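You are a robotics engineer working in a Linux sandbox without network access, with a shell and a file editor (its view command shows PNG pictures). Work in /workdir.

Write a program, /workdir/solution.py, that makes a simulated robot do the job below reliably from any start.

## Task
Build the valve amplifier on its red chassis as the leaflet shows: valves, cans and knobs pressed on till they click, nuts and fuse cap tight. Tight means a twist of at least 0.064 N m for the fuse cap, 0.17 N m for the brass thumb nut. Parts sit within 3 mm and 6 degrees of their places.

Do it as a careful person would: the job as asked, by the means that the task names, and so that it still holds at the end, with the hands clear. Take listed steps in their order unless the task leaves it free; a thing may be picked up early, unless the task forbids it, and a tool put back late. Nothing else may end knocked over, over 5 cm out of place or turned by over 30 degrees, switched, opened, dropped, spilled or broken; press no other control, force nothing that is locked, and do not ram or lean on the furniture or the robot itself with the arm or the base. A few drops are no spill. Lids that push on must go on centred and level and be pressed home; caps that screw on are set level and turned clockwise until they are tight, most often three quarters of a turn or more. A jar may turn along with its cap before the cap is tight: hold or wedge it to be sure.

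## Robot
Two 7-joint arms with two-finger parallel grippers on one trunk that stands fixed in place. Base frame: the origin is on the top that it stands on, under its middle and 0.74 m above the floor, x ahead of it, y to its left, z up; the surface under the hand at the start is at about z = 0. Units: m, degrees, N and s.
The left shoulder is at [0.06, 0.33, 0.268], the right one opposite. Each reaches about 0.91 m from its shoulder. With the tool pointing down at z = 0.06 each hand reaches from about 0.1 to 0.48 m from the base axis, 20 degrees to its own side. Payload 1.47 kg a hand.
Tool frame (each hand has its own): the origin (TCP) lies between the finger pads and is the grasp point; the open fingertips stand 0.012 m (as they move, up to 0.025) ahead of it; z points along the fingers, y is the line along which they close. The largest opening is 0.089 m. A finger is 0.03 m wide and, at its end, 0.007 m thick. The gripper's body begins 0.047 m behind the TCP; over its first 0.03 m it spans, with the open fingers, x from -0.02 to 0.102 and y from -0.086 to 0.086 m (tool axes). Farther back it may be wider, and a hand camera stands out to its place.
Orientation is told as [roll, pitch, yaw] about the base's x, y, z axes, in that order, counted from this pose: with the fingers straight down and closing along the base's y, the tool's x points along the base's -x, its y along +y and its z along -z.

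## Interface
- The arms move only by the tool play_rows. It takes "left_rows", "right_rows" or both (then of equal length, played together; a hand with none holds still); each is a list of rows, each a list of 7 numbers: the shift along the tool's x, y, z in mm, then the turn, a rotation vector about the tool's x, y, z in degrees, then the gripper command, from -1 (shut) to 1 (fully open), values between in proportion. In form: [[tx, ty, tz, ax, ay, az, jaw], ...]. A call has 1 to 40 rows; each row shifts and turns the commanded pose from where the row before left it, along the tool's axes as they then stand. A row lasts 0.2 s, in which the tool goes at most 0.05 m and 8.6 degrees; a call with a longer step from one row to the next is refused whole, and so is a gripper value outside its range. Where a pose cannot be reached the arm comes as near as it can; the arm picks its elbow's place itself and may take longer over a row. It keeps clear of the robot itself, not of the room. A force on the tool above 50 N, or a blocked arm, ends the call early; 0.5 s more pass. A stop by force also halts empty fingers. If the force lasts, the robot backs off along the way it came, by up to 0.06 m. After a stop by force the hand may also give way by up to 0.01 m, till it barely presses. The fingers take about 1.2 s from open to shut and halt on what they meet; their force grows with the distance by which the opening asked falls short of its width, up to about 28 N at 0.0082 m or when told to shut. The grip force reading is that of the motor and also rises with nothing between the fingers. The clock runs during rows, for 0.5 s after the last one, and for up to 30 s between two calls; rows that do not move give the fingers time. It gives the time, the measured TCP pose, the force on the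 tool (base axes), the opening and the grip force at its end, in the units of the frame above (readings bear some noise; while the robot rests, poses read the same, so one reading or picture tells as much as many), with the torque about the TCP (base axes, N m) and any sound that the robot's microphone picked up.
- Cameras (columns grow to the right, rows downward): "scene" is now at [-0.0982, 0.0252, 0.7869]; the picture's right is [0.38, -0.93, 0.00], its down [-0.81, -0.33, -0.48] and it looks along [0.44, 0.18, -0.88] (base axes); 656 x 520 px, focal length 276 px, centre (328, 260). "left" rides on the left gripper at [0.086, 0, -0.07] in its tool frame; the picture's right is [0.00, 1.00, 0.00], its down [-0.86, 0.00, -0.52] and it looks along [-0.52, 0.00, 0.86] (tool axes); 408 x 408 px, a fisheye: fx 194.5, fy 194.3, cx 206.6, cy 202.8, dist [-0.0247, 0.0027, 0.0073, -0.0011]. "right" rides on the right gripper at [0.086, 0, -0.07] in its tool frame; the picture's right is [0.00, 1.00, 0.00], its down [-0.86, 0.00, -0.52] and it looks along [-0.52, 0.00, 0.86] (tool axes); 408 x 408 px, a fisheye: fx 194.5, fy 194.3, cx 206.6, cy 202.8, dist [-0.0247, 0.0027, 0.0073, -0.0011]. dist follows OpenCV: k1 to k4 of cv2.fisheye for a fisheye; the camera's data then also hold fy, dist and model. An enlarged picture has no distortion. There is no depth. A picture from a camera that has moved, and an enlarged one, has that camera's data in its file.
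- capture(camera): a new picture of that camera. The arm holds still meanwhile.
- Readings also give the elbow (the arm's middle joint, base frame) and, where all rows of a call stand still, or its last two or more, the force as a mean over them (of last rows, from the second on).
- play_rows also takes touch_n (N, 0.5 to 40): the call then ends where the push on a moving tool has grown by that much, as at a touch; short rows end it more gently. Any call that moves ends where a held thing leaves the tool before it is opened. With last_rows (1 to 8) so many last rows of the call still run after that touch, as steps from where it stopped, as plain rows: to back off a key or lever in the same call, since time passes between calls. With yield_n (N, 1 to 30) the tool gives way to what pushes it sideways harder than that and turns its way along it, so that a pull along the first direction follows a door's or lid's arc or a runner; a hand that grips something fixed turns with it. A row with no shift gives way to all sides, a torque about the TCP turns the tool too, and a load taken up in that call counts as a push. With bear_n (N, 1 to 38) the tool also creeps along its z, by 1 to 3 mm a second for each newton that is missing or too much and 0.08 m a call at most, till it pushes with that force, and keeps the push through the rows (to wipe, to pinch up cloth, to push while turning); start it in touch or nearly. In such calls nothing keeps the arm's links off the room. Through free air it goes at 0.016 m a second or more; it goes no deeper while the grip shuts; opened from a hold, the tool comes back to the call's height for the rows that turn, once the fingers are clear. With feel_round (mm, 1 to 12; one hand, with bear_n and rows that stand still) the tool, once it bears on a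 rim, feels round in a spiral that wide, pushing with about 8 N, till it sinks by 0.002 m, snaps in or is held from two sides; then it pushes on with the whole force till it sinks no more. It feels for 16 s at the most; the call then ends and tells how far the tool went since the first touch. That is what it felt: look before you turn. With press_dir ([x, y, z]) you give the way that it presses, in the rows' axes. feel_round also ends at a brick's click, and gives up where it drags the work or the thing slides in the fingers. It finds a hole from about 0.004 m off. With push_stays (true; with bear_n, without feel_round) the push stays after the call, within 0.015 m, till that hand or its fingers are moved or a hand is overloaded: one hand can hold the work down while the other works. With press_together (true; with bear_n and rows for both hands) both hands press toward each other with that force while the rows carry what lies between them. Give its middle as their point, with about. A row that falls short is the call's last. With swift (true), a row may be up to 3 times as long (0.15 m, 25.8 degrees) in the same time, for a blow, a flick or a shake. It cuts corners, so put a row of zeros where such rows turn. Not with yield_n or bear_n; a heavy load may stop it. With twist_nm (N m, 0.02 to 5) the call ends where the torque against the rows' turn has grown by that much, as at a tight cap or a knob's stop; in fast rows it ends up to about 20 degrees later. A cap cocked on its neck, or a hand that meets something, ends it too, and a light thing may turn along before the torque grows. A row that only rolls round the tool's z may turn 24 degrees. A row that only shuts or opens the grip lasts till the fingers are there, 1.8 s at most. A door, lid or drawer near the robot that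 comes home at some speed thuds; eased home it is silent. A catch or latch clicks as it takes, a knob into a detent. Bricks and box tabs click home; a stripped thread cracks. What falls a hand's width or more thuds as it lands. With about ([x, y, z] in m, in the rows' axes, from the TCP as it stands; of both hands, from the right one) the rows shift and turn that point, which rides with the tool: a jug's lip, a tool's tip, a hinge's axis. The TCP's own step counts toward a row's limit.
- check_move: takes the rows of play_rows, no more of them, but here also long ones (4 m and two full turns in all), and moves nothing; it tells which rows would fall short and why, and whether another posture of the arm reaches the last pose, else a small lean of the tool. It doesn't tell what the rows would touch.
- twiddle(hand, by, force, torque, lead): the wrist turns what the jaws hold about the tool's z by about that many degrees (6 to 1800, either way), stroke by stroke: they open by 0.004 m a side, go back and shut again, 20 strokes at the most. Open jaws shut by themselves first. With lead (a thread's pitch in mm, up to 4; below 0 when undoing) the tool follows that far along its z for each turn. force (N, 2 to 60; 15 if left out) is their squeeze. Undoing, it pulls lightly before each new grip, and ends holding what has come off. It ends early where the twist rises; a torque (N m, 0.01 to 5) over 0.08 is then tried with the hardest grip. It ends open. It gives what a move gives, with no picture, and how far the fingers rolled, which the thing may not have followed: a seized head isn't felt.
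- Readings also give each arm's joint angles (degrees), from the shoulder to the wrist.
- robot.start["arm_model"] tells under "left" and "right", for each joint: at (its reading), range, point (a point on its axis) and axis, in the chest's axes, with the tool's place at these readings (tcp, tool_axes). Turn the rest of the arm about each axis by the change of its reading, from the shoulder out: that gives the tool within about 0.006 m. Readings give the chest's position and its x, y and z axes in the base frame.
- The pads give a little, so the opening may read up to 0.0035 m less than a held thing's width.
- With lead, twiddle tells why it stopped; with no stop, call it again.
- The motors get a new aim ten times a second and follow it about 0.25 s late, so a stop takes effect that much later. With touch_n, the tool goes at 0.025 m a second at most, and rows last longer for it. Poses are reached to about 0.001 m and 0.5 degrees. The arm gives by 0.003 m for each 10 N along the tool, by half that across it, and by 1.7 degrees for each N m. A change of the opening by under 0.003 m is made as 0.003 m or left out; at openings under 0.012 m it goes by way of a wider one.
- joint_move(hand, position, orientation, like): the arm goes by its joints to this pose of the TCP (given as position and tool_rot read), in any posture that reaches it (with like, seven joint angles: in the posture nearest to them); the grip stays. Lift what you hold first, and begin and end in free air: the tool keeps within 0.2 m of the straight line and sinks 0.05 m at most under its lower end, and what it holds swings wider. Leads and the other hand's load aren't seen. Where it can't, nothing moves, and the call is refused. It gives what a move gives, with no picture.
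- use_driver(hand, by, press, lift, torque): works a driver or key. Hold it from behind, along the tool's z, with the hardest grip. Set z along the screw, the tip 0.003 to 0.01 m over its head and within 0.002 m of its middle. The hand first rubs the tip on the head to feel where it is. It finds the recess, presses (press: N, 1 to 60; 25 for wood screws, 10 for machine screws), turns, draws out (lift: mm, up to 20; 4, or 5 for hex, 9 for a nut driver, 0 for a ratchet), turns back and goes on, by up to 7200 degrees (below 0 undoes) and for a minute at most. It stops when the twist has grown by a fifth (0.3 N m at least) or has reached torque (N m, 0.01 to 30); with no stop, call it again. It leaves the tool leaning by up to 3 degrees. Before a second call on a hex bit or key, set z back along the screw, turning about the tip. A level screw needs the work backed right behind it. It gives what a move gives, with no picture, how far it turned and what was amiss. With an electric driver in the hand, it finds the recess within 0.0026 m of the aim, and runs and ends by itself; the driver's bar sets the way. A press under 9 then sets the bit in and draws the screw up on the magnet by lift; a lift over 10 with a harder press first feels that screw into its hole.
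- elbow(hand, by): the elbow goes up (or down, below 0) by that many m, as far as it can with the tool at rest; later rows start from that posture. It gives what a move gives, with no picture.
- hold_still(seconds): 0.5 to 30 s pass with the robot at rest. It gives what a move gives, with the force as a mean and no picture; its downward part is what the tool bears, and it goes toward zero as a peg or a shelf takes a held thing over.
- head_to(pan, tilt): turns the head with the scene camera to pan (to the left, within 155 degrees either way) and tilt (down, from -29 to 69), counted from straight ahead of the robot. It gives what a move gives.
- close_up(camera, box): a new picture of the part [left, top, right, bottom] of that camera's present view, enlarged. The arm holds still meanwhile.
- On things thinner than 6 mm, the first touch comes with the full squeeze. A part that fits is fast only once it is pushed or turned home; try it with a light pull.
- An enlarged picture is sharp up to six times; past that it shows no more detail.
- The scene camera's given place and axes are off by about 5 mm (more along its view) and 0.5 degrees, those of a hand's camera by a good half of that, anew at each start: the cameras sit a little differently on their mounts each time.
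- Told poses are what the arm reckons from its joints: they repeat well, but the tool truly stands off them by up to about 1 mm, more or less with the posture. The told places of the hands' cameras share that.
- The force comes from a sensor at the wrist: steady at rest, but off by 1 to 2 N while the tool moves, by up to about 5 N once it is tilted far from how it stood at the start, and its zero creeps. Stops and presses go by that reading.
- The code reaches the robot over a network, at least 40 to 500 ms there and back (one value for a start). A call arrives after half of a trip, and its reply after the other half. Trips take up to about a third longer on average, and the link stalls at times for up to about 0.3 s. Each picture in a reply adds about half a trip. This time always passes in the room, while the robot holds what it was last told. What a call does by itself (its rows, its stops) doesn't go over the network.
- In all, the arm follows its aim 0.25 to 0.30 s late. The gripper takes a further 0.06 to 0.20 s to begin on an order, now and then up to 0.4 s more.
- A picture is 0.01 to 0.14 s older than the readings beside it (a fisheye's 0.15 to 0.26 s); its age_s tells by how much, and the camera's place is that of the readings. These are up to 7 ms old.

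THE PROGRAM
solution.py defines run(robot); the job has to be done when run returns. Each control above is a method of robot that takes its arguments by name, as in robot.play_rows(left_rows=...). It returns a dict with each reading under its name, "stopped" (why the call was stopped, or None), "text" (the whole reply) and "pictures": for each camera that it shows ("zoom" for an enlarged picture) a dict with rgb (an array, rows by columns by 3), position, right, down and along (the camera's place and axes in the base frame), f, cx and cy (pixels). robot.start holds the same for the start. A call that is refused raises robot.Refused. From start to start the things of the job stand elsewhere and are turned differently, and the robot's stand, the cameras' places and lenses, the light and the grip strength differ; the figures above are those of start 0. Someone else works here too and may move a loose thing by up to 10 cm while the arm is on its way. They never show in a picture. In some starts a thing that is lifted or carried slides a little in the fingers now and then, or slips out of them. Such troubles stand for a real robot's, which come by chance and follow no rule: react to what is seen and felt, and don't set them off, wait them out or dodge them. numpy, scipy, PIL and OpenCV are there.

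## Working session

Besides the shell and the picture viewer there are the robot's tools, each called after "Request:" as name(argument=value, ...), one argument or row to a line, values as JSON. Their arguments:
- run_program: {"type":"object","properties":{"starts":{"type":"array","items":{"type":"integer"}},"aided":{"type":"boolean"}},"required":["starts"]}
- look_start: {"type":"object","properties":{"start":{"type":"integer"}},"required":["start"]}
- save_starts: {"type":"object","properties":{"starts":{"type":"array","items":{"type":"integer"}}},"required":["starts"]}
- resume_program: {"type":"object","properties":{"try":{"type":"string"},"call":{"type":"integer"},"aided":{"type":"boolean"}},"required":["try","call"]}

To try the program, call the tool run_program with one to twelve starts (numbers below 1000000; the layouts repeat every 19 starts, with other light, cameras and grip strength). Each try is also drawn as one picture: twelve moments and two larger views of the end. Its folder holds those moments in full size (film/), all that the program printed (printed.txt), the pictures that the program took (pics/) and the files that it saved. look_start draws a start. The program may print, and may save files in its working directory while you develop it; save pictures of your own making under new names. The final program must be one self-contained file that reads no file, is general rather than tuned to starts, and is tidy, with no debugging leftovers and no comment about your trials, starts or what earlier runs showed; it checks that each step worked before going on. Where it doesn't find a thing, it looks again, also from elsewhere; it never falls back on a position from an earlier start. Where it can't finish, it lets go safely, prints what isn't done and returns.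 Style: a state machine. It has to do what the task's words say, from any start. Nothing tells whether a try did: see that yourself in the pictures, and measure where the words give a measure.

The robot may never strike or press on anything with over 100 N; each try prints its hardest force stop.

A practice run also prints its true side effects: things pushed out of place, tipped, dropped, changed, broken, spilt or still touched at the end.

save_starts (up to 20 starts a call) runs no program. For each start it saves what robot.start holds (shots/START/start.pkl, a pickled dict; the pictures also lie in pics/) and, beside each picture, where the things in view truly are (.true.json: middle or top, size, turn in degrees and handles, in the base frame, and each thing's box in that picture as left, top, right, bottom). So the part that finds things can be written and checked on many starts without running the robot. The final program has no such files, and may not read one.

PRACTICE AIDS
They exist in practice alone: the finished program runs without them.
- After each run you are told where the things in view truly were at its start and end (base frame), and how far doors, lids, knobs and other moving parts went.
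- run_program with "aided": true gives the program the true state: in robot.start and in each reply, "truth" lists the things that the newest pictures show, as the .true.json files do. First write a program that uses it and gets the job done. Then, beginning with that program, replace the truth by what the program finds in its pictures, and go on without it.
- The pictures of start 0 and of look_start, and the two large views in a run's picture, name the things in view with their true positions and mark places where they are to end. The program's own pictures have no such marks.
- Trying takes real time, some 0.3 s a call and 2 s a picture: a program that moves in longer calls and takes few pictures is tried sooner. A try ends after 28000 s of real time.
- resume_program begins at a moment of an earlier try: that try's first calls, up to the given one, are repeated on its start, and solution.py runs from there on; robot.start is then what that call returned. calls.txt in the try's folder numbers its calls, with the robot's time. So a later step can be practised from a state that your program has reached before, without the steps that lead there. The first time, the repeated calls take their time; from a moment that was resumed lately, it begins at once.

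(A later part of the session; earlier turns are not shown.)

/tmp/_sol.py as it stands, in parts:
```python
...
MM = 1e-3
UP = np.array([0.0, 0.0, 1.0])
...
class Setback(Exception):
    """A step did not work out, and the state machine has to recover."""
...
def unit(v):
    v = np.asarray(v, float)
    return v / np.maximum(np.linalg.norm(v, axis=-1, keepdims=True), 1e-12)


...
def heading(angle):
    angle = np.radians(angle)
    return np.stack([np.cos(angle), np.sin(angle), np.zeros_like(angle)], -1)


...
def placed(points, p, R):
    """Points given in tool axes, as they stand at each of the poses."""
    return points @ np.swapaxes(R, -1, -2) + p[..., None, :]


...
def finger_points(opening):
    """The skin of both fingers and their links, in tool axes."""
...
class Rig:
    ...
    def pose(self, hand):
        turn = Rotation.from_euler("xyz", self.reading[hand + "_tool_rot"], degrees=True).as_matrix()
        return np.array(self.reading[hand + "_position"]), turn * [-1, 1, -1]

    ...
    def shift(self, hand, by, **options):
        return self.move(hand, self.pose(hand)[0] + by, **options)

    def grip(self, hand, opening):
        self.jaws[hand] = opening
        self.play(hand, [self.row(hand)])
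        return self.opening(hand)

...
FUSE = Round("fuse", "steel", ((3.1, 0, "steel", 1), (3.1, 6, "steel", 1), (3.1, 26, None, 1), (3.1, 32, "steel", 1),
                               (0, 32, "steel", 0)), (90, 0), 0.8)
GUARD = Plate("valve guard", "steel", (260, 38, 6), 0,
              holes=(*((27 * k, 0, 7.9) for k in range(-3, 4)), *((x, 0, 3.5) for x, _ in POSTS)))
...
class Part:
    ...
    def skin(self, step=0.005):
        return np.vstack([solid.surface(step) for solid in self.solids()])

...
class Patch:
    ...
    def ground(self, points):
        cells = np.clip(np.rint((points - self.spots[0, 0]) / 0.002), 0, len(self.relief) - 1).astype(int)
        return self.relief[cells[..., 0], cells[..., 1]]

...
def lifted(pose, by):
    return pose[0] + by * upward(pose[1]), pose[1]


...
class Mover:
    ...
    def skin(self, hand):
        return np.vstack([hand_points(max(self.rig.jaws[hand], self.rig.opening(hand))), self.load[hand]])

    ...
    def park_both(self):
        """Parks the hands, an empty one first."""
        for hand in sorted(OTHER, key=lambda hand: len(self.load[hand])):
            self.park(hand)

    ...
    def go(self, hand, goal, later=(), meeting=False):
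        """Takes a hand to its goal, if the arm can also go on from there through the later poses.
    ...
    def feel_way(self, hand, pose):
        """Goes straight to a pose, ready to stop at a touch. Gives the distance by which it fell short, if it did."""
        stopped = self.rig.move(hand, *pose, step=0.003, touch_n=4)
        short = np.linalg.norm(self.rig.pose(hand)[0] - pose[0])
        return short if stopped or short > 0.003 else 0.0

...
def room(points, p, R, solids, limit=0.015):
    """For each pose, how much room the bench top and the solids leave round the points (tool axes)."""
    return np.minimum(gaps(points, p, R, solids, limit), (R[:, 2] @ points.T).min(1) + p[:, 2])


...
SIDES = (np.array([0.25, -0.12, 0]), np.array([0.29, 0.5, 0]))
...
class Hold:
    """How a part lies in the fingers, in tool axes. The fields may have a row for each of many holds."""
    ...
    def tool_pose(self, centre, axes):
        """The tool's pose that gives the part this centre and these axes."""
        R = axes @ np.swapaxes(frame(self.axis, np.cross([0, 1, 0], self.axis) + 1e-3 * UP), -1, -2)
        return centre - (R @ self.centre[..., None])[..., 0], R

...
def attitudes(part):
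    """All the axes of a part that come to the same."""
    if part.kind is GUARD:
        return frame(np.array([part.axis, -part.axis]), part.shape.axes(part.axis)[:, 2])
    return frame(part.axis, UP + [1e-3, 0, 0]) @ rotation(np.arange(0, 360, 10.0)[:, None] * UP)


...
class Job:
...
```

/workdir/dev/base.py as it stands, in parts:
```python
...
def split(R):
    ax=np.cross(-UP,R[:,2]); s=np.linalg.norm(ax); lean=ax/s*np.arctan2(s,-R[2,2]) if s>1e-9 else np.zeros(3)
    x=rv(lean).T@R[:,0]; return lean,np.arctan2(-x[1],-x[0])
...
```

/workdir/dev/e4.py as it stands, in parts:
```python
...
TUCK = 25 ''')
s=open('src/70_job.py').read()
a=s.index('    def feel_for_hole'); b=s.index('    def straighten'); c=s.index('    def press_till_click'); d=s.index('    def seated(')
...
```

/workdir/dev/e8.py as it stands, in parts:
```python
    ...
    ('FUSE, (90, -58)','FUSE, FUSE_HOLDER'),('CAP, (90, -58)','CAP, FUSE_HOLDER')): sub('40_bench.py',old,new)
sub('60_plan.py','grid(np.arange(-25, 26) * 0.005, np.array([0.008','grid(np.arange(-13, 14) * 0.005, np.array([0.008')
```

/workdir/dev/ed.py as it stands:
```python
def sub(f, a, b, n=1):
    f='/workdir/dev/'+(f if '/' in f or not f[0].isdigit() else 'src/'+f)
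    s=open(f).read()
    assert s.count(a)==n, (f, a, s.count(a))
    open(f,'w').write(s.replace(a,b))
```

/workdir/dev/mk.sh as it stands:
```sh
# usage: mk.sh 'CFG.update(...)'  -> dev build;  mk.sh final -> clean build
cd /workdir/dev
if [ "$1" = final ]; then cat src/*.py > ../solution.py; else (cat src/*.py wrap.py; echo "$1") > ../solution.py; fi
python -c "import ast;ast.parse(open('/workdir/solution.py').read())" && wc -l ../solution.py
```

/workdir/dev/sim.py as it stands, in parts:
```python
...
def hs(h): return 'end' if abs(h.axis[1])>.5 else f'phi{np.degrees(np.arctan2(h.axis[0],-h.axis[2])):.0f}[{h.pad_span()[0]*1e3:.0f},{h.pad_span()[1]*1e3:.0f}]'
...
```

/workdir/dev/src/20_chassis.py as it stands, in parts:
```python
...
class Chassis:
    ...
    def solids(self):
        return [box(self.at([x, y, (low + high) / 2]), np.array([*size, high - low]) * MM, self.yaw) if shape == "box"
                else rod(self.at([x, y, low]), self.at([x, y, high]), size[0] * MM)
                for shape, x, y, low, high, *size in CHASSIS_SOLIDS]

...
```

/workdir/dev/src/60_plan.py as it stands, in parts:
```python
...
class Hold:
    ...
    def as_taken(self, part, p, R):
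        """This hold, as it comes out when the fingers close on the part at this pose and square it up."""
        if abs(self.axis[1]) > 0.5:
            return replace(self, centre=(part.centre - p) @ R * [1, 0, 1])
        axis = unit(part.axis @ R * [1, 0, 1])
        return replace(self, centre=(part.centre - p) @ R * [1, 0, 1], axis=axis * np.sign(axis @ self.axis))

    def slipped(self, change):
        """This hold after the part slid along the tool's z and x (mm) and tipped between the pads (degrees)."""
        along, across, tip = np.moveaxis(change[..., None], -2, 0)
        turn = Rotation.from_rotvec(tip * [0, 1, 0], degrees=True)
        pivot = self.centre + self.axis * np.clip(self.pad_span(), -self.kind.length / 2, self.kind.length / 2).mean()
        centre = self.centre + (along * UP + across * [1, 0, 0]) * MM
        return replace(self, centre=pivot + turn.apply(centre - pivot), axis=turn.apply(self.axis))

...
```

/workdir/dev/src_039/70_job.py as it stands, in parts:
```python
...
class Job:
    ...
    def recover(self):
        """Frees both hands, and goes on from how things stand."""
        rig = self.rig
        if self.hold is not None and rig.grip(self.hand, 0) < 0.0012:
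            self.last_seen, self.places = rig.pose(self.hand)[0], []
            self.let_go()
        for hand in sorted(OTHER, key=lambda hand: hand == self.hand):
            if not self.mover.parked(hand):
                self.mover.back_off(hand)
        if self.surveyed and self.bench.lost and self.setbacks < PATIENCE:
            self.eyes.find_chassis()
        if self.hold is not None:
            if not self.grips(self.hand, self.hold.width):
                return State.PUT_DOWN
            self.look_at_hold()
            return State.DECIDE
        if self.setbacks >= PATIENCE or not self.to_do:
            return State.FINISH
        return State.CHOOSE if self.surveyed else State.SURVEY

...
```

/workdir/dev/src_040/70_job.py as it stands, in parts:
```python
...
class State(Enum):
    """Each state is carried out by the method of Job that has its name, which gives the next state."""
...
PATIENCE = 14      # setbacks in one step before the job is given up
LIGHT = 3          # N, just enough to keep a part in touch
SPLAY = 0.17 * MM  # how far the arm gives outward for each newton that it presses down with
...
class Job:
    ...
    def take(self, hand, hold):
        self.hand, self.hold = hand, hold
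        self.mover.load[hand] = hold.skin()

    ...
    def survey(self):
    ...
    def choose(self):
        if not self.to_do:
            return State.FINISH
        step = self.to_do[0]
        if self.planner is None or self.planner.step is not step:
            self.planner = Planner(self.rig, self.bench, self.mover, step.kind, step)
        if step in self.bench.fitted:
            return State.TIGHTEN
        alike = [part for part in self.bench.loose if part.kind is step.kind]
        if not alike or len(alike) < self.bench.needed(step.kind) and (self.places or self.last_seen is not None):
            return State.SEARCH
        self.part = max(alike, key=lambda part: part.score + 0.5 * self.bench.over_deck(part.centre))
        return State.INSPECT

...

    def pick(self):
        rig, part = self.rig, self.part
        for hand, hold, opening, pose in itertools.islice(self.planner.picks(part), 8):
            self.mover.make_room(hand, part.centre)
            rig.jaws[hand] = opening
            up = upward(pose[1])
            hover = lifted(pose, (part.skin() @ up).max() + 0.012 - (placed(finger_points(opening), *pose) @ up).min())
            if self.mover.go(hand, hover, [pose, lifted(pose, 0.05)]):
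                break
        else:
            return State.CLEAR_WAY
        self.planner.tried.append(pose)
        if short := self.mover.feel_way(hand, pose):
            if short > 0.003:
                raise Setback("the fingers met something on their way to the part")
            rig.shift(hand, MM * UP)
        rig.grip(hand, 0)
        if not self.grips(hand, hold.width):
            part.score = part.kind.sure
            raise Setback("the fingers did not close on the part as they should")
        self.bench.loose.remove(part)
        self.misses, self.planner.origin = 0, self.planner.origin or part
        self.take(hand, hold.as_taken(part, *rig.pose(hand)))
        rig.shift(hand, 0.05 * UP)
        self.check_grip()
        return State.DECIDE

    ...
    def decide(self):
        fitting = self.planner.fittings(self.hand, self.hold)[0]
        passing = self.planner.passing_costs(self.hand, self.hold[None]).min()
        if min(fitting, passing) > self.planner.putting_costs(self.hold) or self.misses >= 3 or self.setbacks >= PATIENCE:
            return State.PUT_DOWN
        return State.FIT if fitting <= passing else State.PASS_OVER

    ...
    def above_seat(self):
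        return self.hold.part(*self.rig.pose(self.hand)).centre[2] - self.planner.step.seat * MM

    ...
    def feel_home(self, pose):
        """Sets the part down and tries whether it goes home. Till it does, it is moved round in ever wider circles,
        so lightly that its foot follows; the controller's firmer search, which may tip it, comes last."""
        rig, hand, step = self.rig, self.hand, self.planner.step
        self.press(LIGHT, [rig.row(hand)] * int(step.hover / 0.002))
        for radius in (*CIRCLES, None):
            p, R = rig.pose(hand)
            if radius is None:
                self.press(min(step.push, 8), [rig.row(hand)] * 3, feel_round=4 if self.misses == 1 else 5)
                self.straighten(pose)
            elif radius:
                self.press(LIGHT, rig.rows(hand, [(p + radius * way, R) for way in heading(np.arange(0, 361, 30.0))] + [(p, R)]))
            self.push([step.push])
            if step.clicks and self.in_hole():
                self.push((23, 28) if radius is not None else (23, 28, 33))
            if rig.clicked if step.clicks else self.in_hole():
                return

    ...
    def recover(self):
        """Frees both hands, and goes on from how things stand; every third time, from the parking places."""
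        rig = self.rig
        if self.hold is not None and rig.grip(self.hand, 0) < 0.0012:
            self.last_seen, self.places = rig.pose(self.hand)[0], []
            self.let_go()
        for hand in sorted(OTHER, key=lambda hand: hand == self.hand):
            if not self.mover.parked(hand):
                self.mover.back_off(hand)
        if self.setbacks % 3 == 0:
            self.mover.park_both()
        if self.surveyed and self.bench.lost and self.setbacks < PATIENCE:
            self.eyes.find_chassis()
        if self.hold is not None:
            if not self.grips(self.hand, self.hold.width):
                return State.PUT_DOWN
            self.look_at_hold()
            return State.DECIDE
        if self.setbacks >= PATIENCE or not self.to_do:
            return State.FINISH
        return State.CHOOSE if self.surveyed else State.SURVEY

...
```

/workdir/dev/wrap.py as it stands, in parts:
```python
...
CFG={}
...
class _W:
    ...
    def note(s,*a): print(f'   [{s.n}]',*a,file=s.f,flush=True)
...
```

```bash
cd /workdir/dev; cat > e9.py <<'E'
from ed import sub
sub('70_job.py','''        self.planner.tried.append(pose)
        if short := self.mover.feel_way(hand, pose):
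            if short > 0.003:
                raise Setback("the fingers met something on their way to the part")
            rig.shift(hand, MM * UP)
        rig.grip(hand, 0)
''','''        self.planner.tried.append(pose)
        beyond = 0.01 if hold.is_skimpy(*pose) else 0.0
        if short := self.mover.feel_way(hand, lifted(pose, -beyond)):
            if short > beyond + 0.003:
                raise Setback("the fingers met something on their way to the part")
            rig.shift(hand, MM * UP)
        rig.grip(hand, 0)
''')
sub('70_job.py','''        self.take(hand, hold.as_taken(part, *rig.pose(hand)))
        rig.shift(hand, 0.05 * UP)
''','''        self.take(hand, hold if beyond else hold.as_taken(part, *rig.pose(hand)))
        rig.shift(hand, 0.05 * UP)
''')
sub('70_job.py','''    def pick(self):
        rig, part''','''    def pick(self):
        """Takes the part up. Where the ground leaves them little of it, the fingers go on till they touch the ground."""
        rig, part''')
sub('60_plan.py','''    def slipped(self, change):''','''    def is_skimpy(self, p, R):
        """Whether at this pose the fingertips reach only just past the middle of a thin part that lies flat."""
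        part, tips = self.part(p, R), placed(finger_points(self.width), p, R)
        return self.kind in (GUARD, FUSE) and abs(part.axis[2]) < 0.5 and tips[:, 2].min() > part.centre[2] - 0.005

    def slipped(self, change):''')
sub('70_job.py','''            p, R = rig.pose(hand)
            if radius is None:
''','''            p, R = rig.pose(hand)
            if self.above_seat() < -0.008:   # it has tipped or slid in the fingers
                self.misses = MISSES
                return
            if radius is None:
''')
sub('70_job.py','self.misses >= 3 or','self.misses >= MISSES or')
sub('70_job.py','''LIGHT = 3  ''','''MISSES = 3         # tries with one grip before the part is put down and taken anew
LIGHT = 3  ''')
sub('70_job.py','''        """Frees both hands, and goes on from how things stand; every third time, from the parking places."""
        rig = self.rig
''','''        """Frees both hands, and goes on from how things stand.
        Every third time it does so from the parking places, and after a look at where the boards are now."""
        rig, afresh = self.rig, self.setbacks % 3 == 0
''')
sub('70_job.py','''        if self.setbacks % 3 == 0:
            self.mover.park_both()''','''        if afresh:
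            self.mover.park_both()''')
sub('70_job.py','''            return State.FINISH
        return State.CHOOSE if self.surveyed else State.SURVEY''','''            return State.FINISH
        if afresh and self.part in self.bench.loose:
            self.eyes.survey(min(SIDES, key=lambda side: np.linalg.norm(side - self.part.centre)), 0.22, [])
        return State.CHOOSE if self.surveyed else State.SURVEY''')
E
python e9.py; cd ../runs; . ../dev/f.sh; f 040_start364 450 486 170 | grep -v "check_move\|close_up" | sed 's/ q\[.*\]//; s/ T\[[^]]*\]//'; sed -n 1,200p ../dev/sim.py | head -90
```

```text
450 723.8 left=2  L [268.9,343.9,210.9] [-0.1,0.0,-36.0] F[0.2,0.3,0.5] w34.0/0.1
   [450] == CHOOSE second nut
   [450] == INSPECT second nut
452 728.0 left=7 swift=True  L [379.7,647.5,278.4] [0.2,-0.4,-135.3] F[0.3,0.3,0.2] w34.0/0.0
454 730.2 right=7 swift=True  R [263.1,-160.5,141.3] [-0.1,-0.2,159.9] F[-0.1,0.3,0.6] w48.5/0.0
457 733.0 right=8 swift=True  R [213.5,-131.2,140.5] [0.1,0.0,-80.0] F[-0.1,0.1,0.5] w48.5/0.0
   [458] INSPECT thumb nut [ 272.1 -117.5   16. ] -> [ 272.5 -117.    16. ] [0.0, 0.0, 1.0] s1.65 err[-0.5  0.   0. ] tilt 0/0
   [458] == PICK second nut
460 737.3 right=13 swift=True  R [271.7,-116.5,59.6] [-0.2,0.2,100.0] F[-0.1,0.5,0.6] w40.3/0.0
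461 739.6 right=8 touch_n=4  R [272.9,-117.4,36.6] [0.0,-0.2,100.0] F[-0.2,0.4,0.4] w40.3/0.0
462 741.3 right=1  R [272.9,-117.4,36.6] [0.0,-0.2,100.0] F[-0.1,0.4,0.3] w0.0/19.4
   [462] SETBACK the fingers did not close on the part as they should
   [462] == RECOVER second nut
463 742.9 right=1  R [272.9,-117.4,36.6] [0.0,-0.2,100.0] F[-0.1,0.3,0.4] w8.1/0.1
464 744.0 right=2  R [273.6,-116.4,97.1] [0.0,-0.2,100.0] F[-0.1,0.5,0.6] w8.1/0.1
   [464] == CHOOSE second nut
   [464] == INSPECT second nut
466 745.3 right=2 swift=True  R [331.6,-104.4,140.6] [0.3,0.1,99.8] F[0.0,0.2,0.6] w8.1/0.0
469 749.3 right=14 swift=True  R [280.0,-74.4,140.2] [-0.1,0.0,-20.1] F[-0.1,0.0,0.5] w8.1/0.0
   [470] INSPECT thumb nut [ 272.5 -117.    16. ] -> None
   [470] == CHOOSE second nut
   [470] == SEARCH second nut
472 752.0 right=6 swift=True  R [312.0,-108.2,177.9] [0.0,0.2,-99.9] F[0.0,0.2,0.6] w8.1/0.2
475 754.6 right=7 swift=True  R [274.6,-187.3,176.4] [0.0,-0.3,0.2] F[-0.1,0.3,0.4] w8.1/0.0
   [476] SURVEY [('thumb nut', [221, -143, 16], 1.82), ('knob', [271, 430, 21], 1.8), ('knob', [270, 499, 21], 1.75), ('knob', [249, 556, 20], 1.73), ('fuse cap', [209, -
   [476] == CHOOSE second nut
   [476] == INSPECT second nut
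478 759.4 right=15 swift=True  R [284.8,-125.0,141.2] [0.4,0.1,99.8] F[-0.3,0.2,0.5] w8.1/0.1
481 763.6 right=15 swift=True  R [230.1,-75.6,139.8] [0.1,-0.2,0.2] F[-0.1,0.9,0.8] w8.1/0.1
   [482] INSPECT thumb nut [ 221.  -142.7   15.7] -> [ 220.5 -143.7   16. ] [0.0, 0.0, 1.0] s1.78 err[-1.5 -0.7  0. ] tilt 0/0
   [482] == PICK second nut
484 769.1 right=18 swift=True  R [220.1,-144.2,59.9] [0.0,0.2,79.8] F[0.1,0.2,0.6] w40.0/0.0
485 771.4 right=8 touch_n=4  R [220.4,-143.6,35.9] [0.0,0.2,79.9] F[0.1,0.5,0.4] w40.0/0.0
486 772.9 right=1  R [219.9,-142.7,35.9] [0.0,0.2,79.9] F[0.2,0.6,0.7] w22.6/27.5
from lib import *
import re
build(globals()); G=globals()
cv2.setNumThreads(1)
np.set_printoptions(precision=1,suppress=True,linewidth=200)
V=os.environ.get('V')
def hs(h): return 'end' if abs(h.axis[1])>.5 else f'phi{np.degrees(np.arctan2(h.axis[0],-h.axis[2])):.0f}[{h.pad_span()[0]*1e3:.0f},{h.pad_span()[1]*1e3:.0f}]'
class Kin(FakeRobot):
    def __init__(s,S):
        s.start=startof(S); s.r={k:v for k,v in s.start.items() if k not in('pictures','arm_model')}; s.t=0; s.n=0; s.turned=0; s.bad=[]
    def run(s,kw):
        out={}
        for h in OTHER:
            if h+'_rows' in kw:
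                p,R=s.job.rig.pose(h); P=[]
                for r in kw[h+'_rows']:
                    p=p+R@np.array(r[:3])*MM; R=R@rotation(r[3:6]); P.append((p,R))
                out[h]=P,s.job.rig.arms[h].solve(*stacked(P))
        return out
    def check_move(s,**kw):
        s.t+=.3; return {'text':'fall short' if any(v[1][1].min()<-25 for v in s.run(kw).values()) else 'ok'}
    def elbow(s,**kw): return s.r
    def joint_move(s,hand,like,position,orientation):
        if np.linalg.norm(np.array(position)-s.r[hand+'_position'])>.001: s.job.line+=' JOINTPARK'
        r=s.r=dict(s.r); r[hand+'_position']=np.array(position); r[hand+'_tool_rot']=np.array(orientation); r[hand+'_joint angles']=np.array(like); s.t+=2; return r
    def play_rows(s,**kw):
        r=s.r=dict(s.r); r['text']=''; r['stopped']=None; j=s.job; s.n+=1
        for h,(P,(q,e)) in s.run(kw).items():
            rows=np.array(kw[h+'_rows']); k=3 if kw.get('swift') else 1
            assert len(rows)<=40 and np.linalg.norm(rows[:,:3],axis=1).max()<=50*k+1e-6, rows
            roll=np.abs(rows[:,:5]).max(1)==0
            assert (np.linalg.norm(rows[:,3:6],axis=1)<=np.where(roll,max(24,8.6*k),8.6*k)).all(), rows
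            p,R=P[-1]; dt=.2*len(rows)
            if 'touch_n' in kw and sys._getframe(6).f_code.co_name=='put_down' or 'touch_n' in kw and sys._getframe(7).f_code.co_name=='put_down': p=p+.008*UP
            if 'touch_n' in kw: dt=max(dt,np.linalg.norm(rows[:,:3],axis=1).sum()/25)
            if 'feel_round' in kw or kw.get('bear_n')==3: p=p-j.above_seat()*UP; r['text']='heard: snap'; dt=6; s.turned=0
            if 'twist_nm' in kw:
                a=np.linalg.norm(rows[:,3:6],axis=1).sum(); s.angle=a if not s.turned else s.angle; s.turned+=a
                if s.turned>(1800 if j.planner.step.kind is NUT else 1050): r['stopped']='torque'
            r[h+'_position']=p; r[h+'_tool_rot']=Rotation.from_matrix(R*[-1,1,-1]).as_euler('xyz',degrees=True); r[h+'_joint angles']=q[-1]
            w=(rows[-1,6]+1)/2*FULL_OPENING
            if w==0:
                f=sys._getframe()
                while f.f_code.co_name not in('pick','pass_over','tighten') and f.f_back: f=f.f_back
                w=r[h+'_grip_width'] if r[h+'_grip_force']>5 else f.f_locals['hold'].width if 'hold' in f.f_locals else 0
                r[h+'_grip_force']=28
            else: r[h+'_grip_force']=0
            r[h+'_grip_width']=w
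        s.t+=dt+.8; return r
def view(self,hand,middle,half): return None
Eyes.view=view
def inspect(self,part):
    half=part.kind.length/2+.025
    across_arm = bearing(part.centre - self.rig.arms[nearer_hand(part.centre)].foot) + 90
    azimuth = bearing(part.axis) if abs(part.axis[2]) < 0.8 and part.kind is not GUARD else across_arm
    self.views(part.centre, min(half, 0.15), azimuth, 28, max(0.22, 2 * half))
    if abs(part.axis[2])>.975: part.axis=UP*np.sign(part.axis[2])
    return part
Eyes.inspect=inspect
Eyes.check_chassis=lambda self,hand: self.face_dials(hand,self.bench.chassis)
Eyes.check_hold=lambda self,hand,hold: hold
Job.sits=lambda self,h,z: True
Job.winds_up=lambda self,*a: True
for name in [s.name.lower() for s in State][:-1]:
    def w(self,f=getattr(Job,name),name=name):
        t=time.time(); n=len(self.to_do); nxt=f(self); o=''
        if name=='pick' and self.hold: o=f' {self.hand[0].upper()} {hs(self.hold)} lean{angle_between(self.rig.pose(self.hand)[1][:,2],-UP):.0f}'
        if name=='pass_over': o=f' {hs(self.hold)}'
        if name=='tighten': o=f' {self.hand[0].upper()} {self.rig.robot.angle:.0f} lean{angle_between(self.rig.pose(self.hand)[1][:,2],-UP):.0f}'
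        if name=='fit': o=f' lean{angle_between(self.rig.pose(self.hand)[1][:,2],-UP):.0f}'
        if name in('pick','pass_over','fit','put_down','clear_way','tighten','recover','search','drag'): self.line+=f' {name}{o} |'
        if len(self.to_do)<n:
            if V or any(x in self.line for x in('put_down','clear','recover','JOINT')) or re.search('(fit|tighten . .{2,3}) lean[1-9]',self.line): print(S,LEAFLET[15-n].name,self.line,f't={self.rig.robot.t:.0f} cpu={time.time()-self.t0:.0f}',flush=True)
            self.line=''
        return nxt
    setattr(Job,name,w)
_route=Mover.route
def route(self,hand,goal,detour,beside=()):
    r=_route(self,hand,goal,detour,beside)
    if r is None and os.environ.get('D'):
        start=self.rig.pose(hand); points=self.skin(hand); solids=[*self.bench.solids(),*beside]
        def who(P):
            g=np.array([gaps(points,*stacked(P),[s],.02) for s in solids]); k,i=np.unravel_index(g.argmin(),g.shape); return f'{g.min()*1e3:.0f}@{P[i][0]*1e3} by {solids[k].centre*1e3}'
        print('  ROUTE',hand,start[0]*1e3,f'{bearing(start[1][:,0]):.0f}','->',goal[0]*1e3,f'{bearing(goal[1][:,0]):.0f}','other',self.rig.pose(OTHER[hand])[0]*1e3)
        for height in (.175,.29):
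            a,b=self.raised(hand,start,points,height),self.raised(hand,goal,points,height); ac=self.sweep(hand,a,b)
            print('    ',height,self.rig.arms[hand].solve(*stacked([a,b]))[1],ac and who([q for a_,b_ in itertools.pairwise([a,*ac]) for q in line(a_,b_,.02,7)]),'| up',who(line(start,a,.015,8)),'| down',who(line(b,goal,.015,8)))
    return r
Mover.route=route
if os.environ.get('X'): exec(open('dbg.py').read())
```

```bash
cd /workdir/dev; sed -n 91,130p sim.py; cat dbg.py | head -20
```

```text
for S in map(int,sys.argv[1:]):
    rb=Kin(S); job=rb.job=Job(rb); b=world(S,G)[1]; job.bench.__dict__.update(b.__dict__); job.line=''; job.t0=time.time()
    job.survey=lambda: State.CHOOSE; job.surveyed=True; job.search=lambda: State.DONE
    K=int(os.environ.get('K',0)); job.to_do=job.to_do[K:]; job.bench.fitted=list(LEAFLET[:K])
    for st in LEAFLET[:K]: job.bench.loose.remove(max((p for p in job.bench.loose if p.kind is st.kind),key=lambda p:p.score))
    job.run(); print(S,f't={rb.t:.0f} calls={rb.n} cpu={time.time()-job.t0:.0f}',job.line,flush=True)
_pd=Job.put_down
def pd(self):
    r=_pd(self); pl=self.planner; print('   put at',self.bench.loose[-1].centre*1e3,self.bench.loose[-1].axis,{h:(round(c.min(),1),hs(pl.holds[c.argmin()])) for h,c in pl.fitting_costs.items()}); return r
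Job.put_down=pd
```

```bash
cd /workdir/dev; cat > dbg.py <<'E'
_ch=Job.choose
def ch(self):
    if not hasattr(self,'inj'):
        self.inj=1; g=[p for p in self.bench.loose if p.kind is GUARD][0]; v=list(map(float,os.environ['X'].split(',')))
        g.centre=np.array(v[:3])*MM; g.axis=unit(v[3:]); self.to_do=self.to_do[:1]
    return _ch(self)
Job.choose=ch
_sk=Hold.is_skimpy
def sk(self,p,R):
    r=_sk(self,p,R); print('skimpy',r,self.kind.name,hs(self),self.centre*1e3,p*1e3); return r
Hold.is_skimpy=sk
E
(K=7 V=1 X=293.1,98.6,10.4,0.92,0.38,-0.03 timeout 250 python sim.py 108 2>&1 | cut -c1-250 | tail -8) & (K=7 V=1 X=289.9,106.1,10.2,0.94,0.34,-0.03 timeout 250 python sim.py 108 2>&1 | cut -c1-250 | tail -8); wait; K=7 V=1 X=361,-90,12,0.54,-0.84,0 timeout 250 python sim.py 108 2>&1 | cut -c1-250 | tail -8;  K=7 V=1 X=375,-70,21,0,1,0 timeout 250 python sim.py 108 2>&1 | cut -c1-250 | tail -8
```

```text
skimpy True valve guard phi90[5,35] [-20.    0.   22.2] [275.2  91.2  33.2]
108 right knob  pick L phi90[5,35] lean2 | fit lean0 | t=38 cpu=2
The amplifier is built.
108 t=42 calls=15 cpu=3 
    reply = getattr(self.robot, name)(**arguments)
  File "/workdir/dev/sim.py", line 36, in play_rows
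    if 'feel_round' in kw or kw.get('bear_n')==3: p=p-j.above_seat()*UP; r['text']='heard: snap'; dt=6; s.turned=0
                                                      ~~~~~~~~~~~~^^
  File "/tmp/_sol.py", line 2235, in above_seat
    return self.hold.part(*self.rig.pose(self.hand)).centre[2] - self.planner.step.seat * MM
           ^^^^^^^^^^^^^^
AttributeError: 'NoneType' object has no attribute 'part'
skimpy True valve guard phi90[-15,15] [ 0.   0.  22.2] [361.  -90.   34.2]
108 right knob  pick R phi90[-15,15] lean0 | fit lean0 | t=31 cpu=2
The amplifier is built.
108 t=34 calls=14 cpu=2 
skimpy False valve guard phi90[-15,15] [ 0.   0.  16.2] [375.  -70.   37.2]
108 right knob  pick L phi90[-15,15] lean0 | fit lean0 | t=36 cpu=1
The amplifier is built.
108 t=40 calls=15 cpu=1 
```

```bash
cd /workdir; cat > /tmp/inj.py <<'E'
CFG.update(bad=12,tmax=620,steps=[7,10])
_fit0=Job.fit
def _fit1(self):
    k=self.planner.step.kind; done=self.__dict__.setdefault('inj',set())
    if k in done: return _fit0(self)
    done.add(k); rs=np.random.default_rng(int(abs(self.bench.chassis.x*1e6))%1000); hand=self.hand
    for z in (.04,.06,.1,.14,.18,.2):
        c=np.array([.29+rs.uniform(-.03,.03),.075+rs.uniform(-.02,.02),z]) if k is GUARD else np.array([rs.uniform(.16,.4),rs.uniform(-.2,.05),z])
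        ax=heading(rs.uniform(-25,25)) if k is GUARD else UP
        p,R=self.hold.tool_pose(c,attitudes(Part(k,c,ax)))
        if any(room(self.mover.skin(hand),p[i:i+1],R[i:i+1],self.bench.solids())[0]>.003 and self.mover.go(hand,(p[i],R[i])) for i in range(0,len(p),max(1,len(p)//6))): break
    self.rig.grip(hand,self.hold.width+.012); DEV.note('INJECT',c); DEV.line+=' INJ'
    raise Setback('injected')
Job.fit=_fit1
E
bash dev/mk.sh "$(cat /tmp/inj.py)"
```

```text
2526 ../solution.py
```

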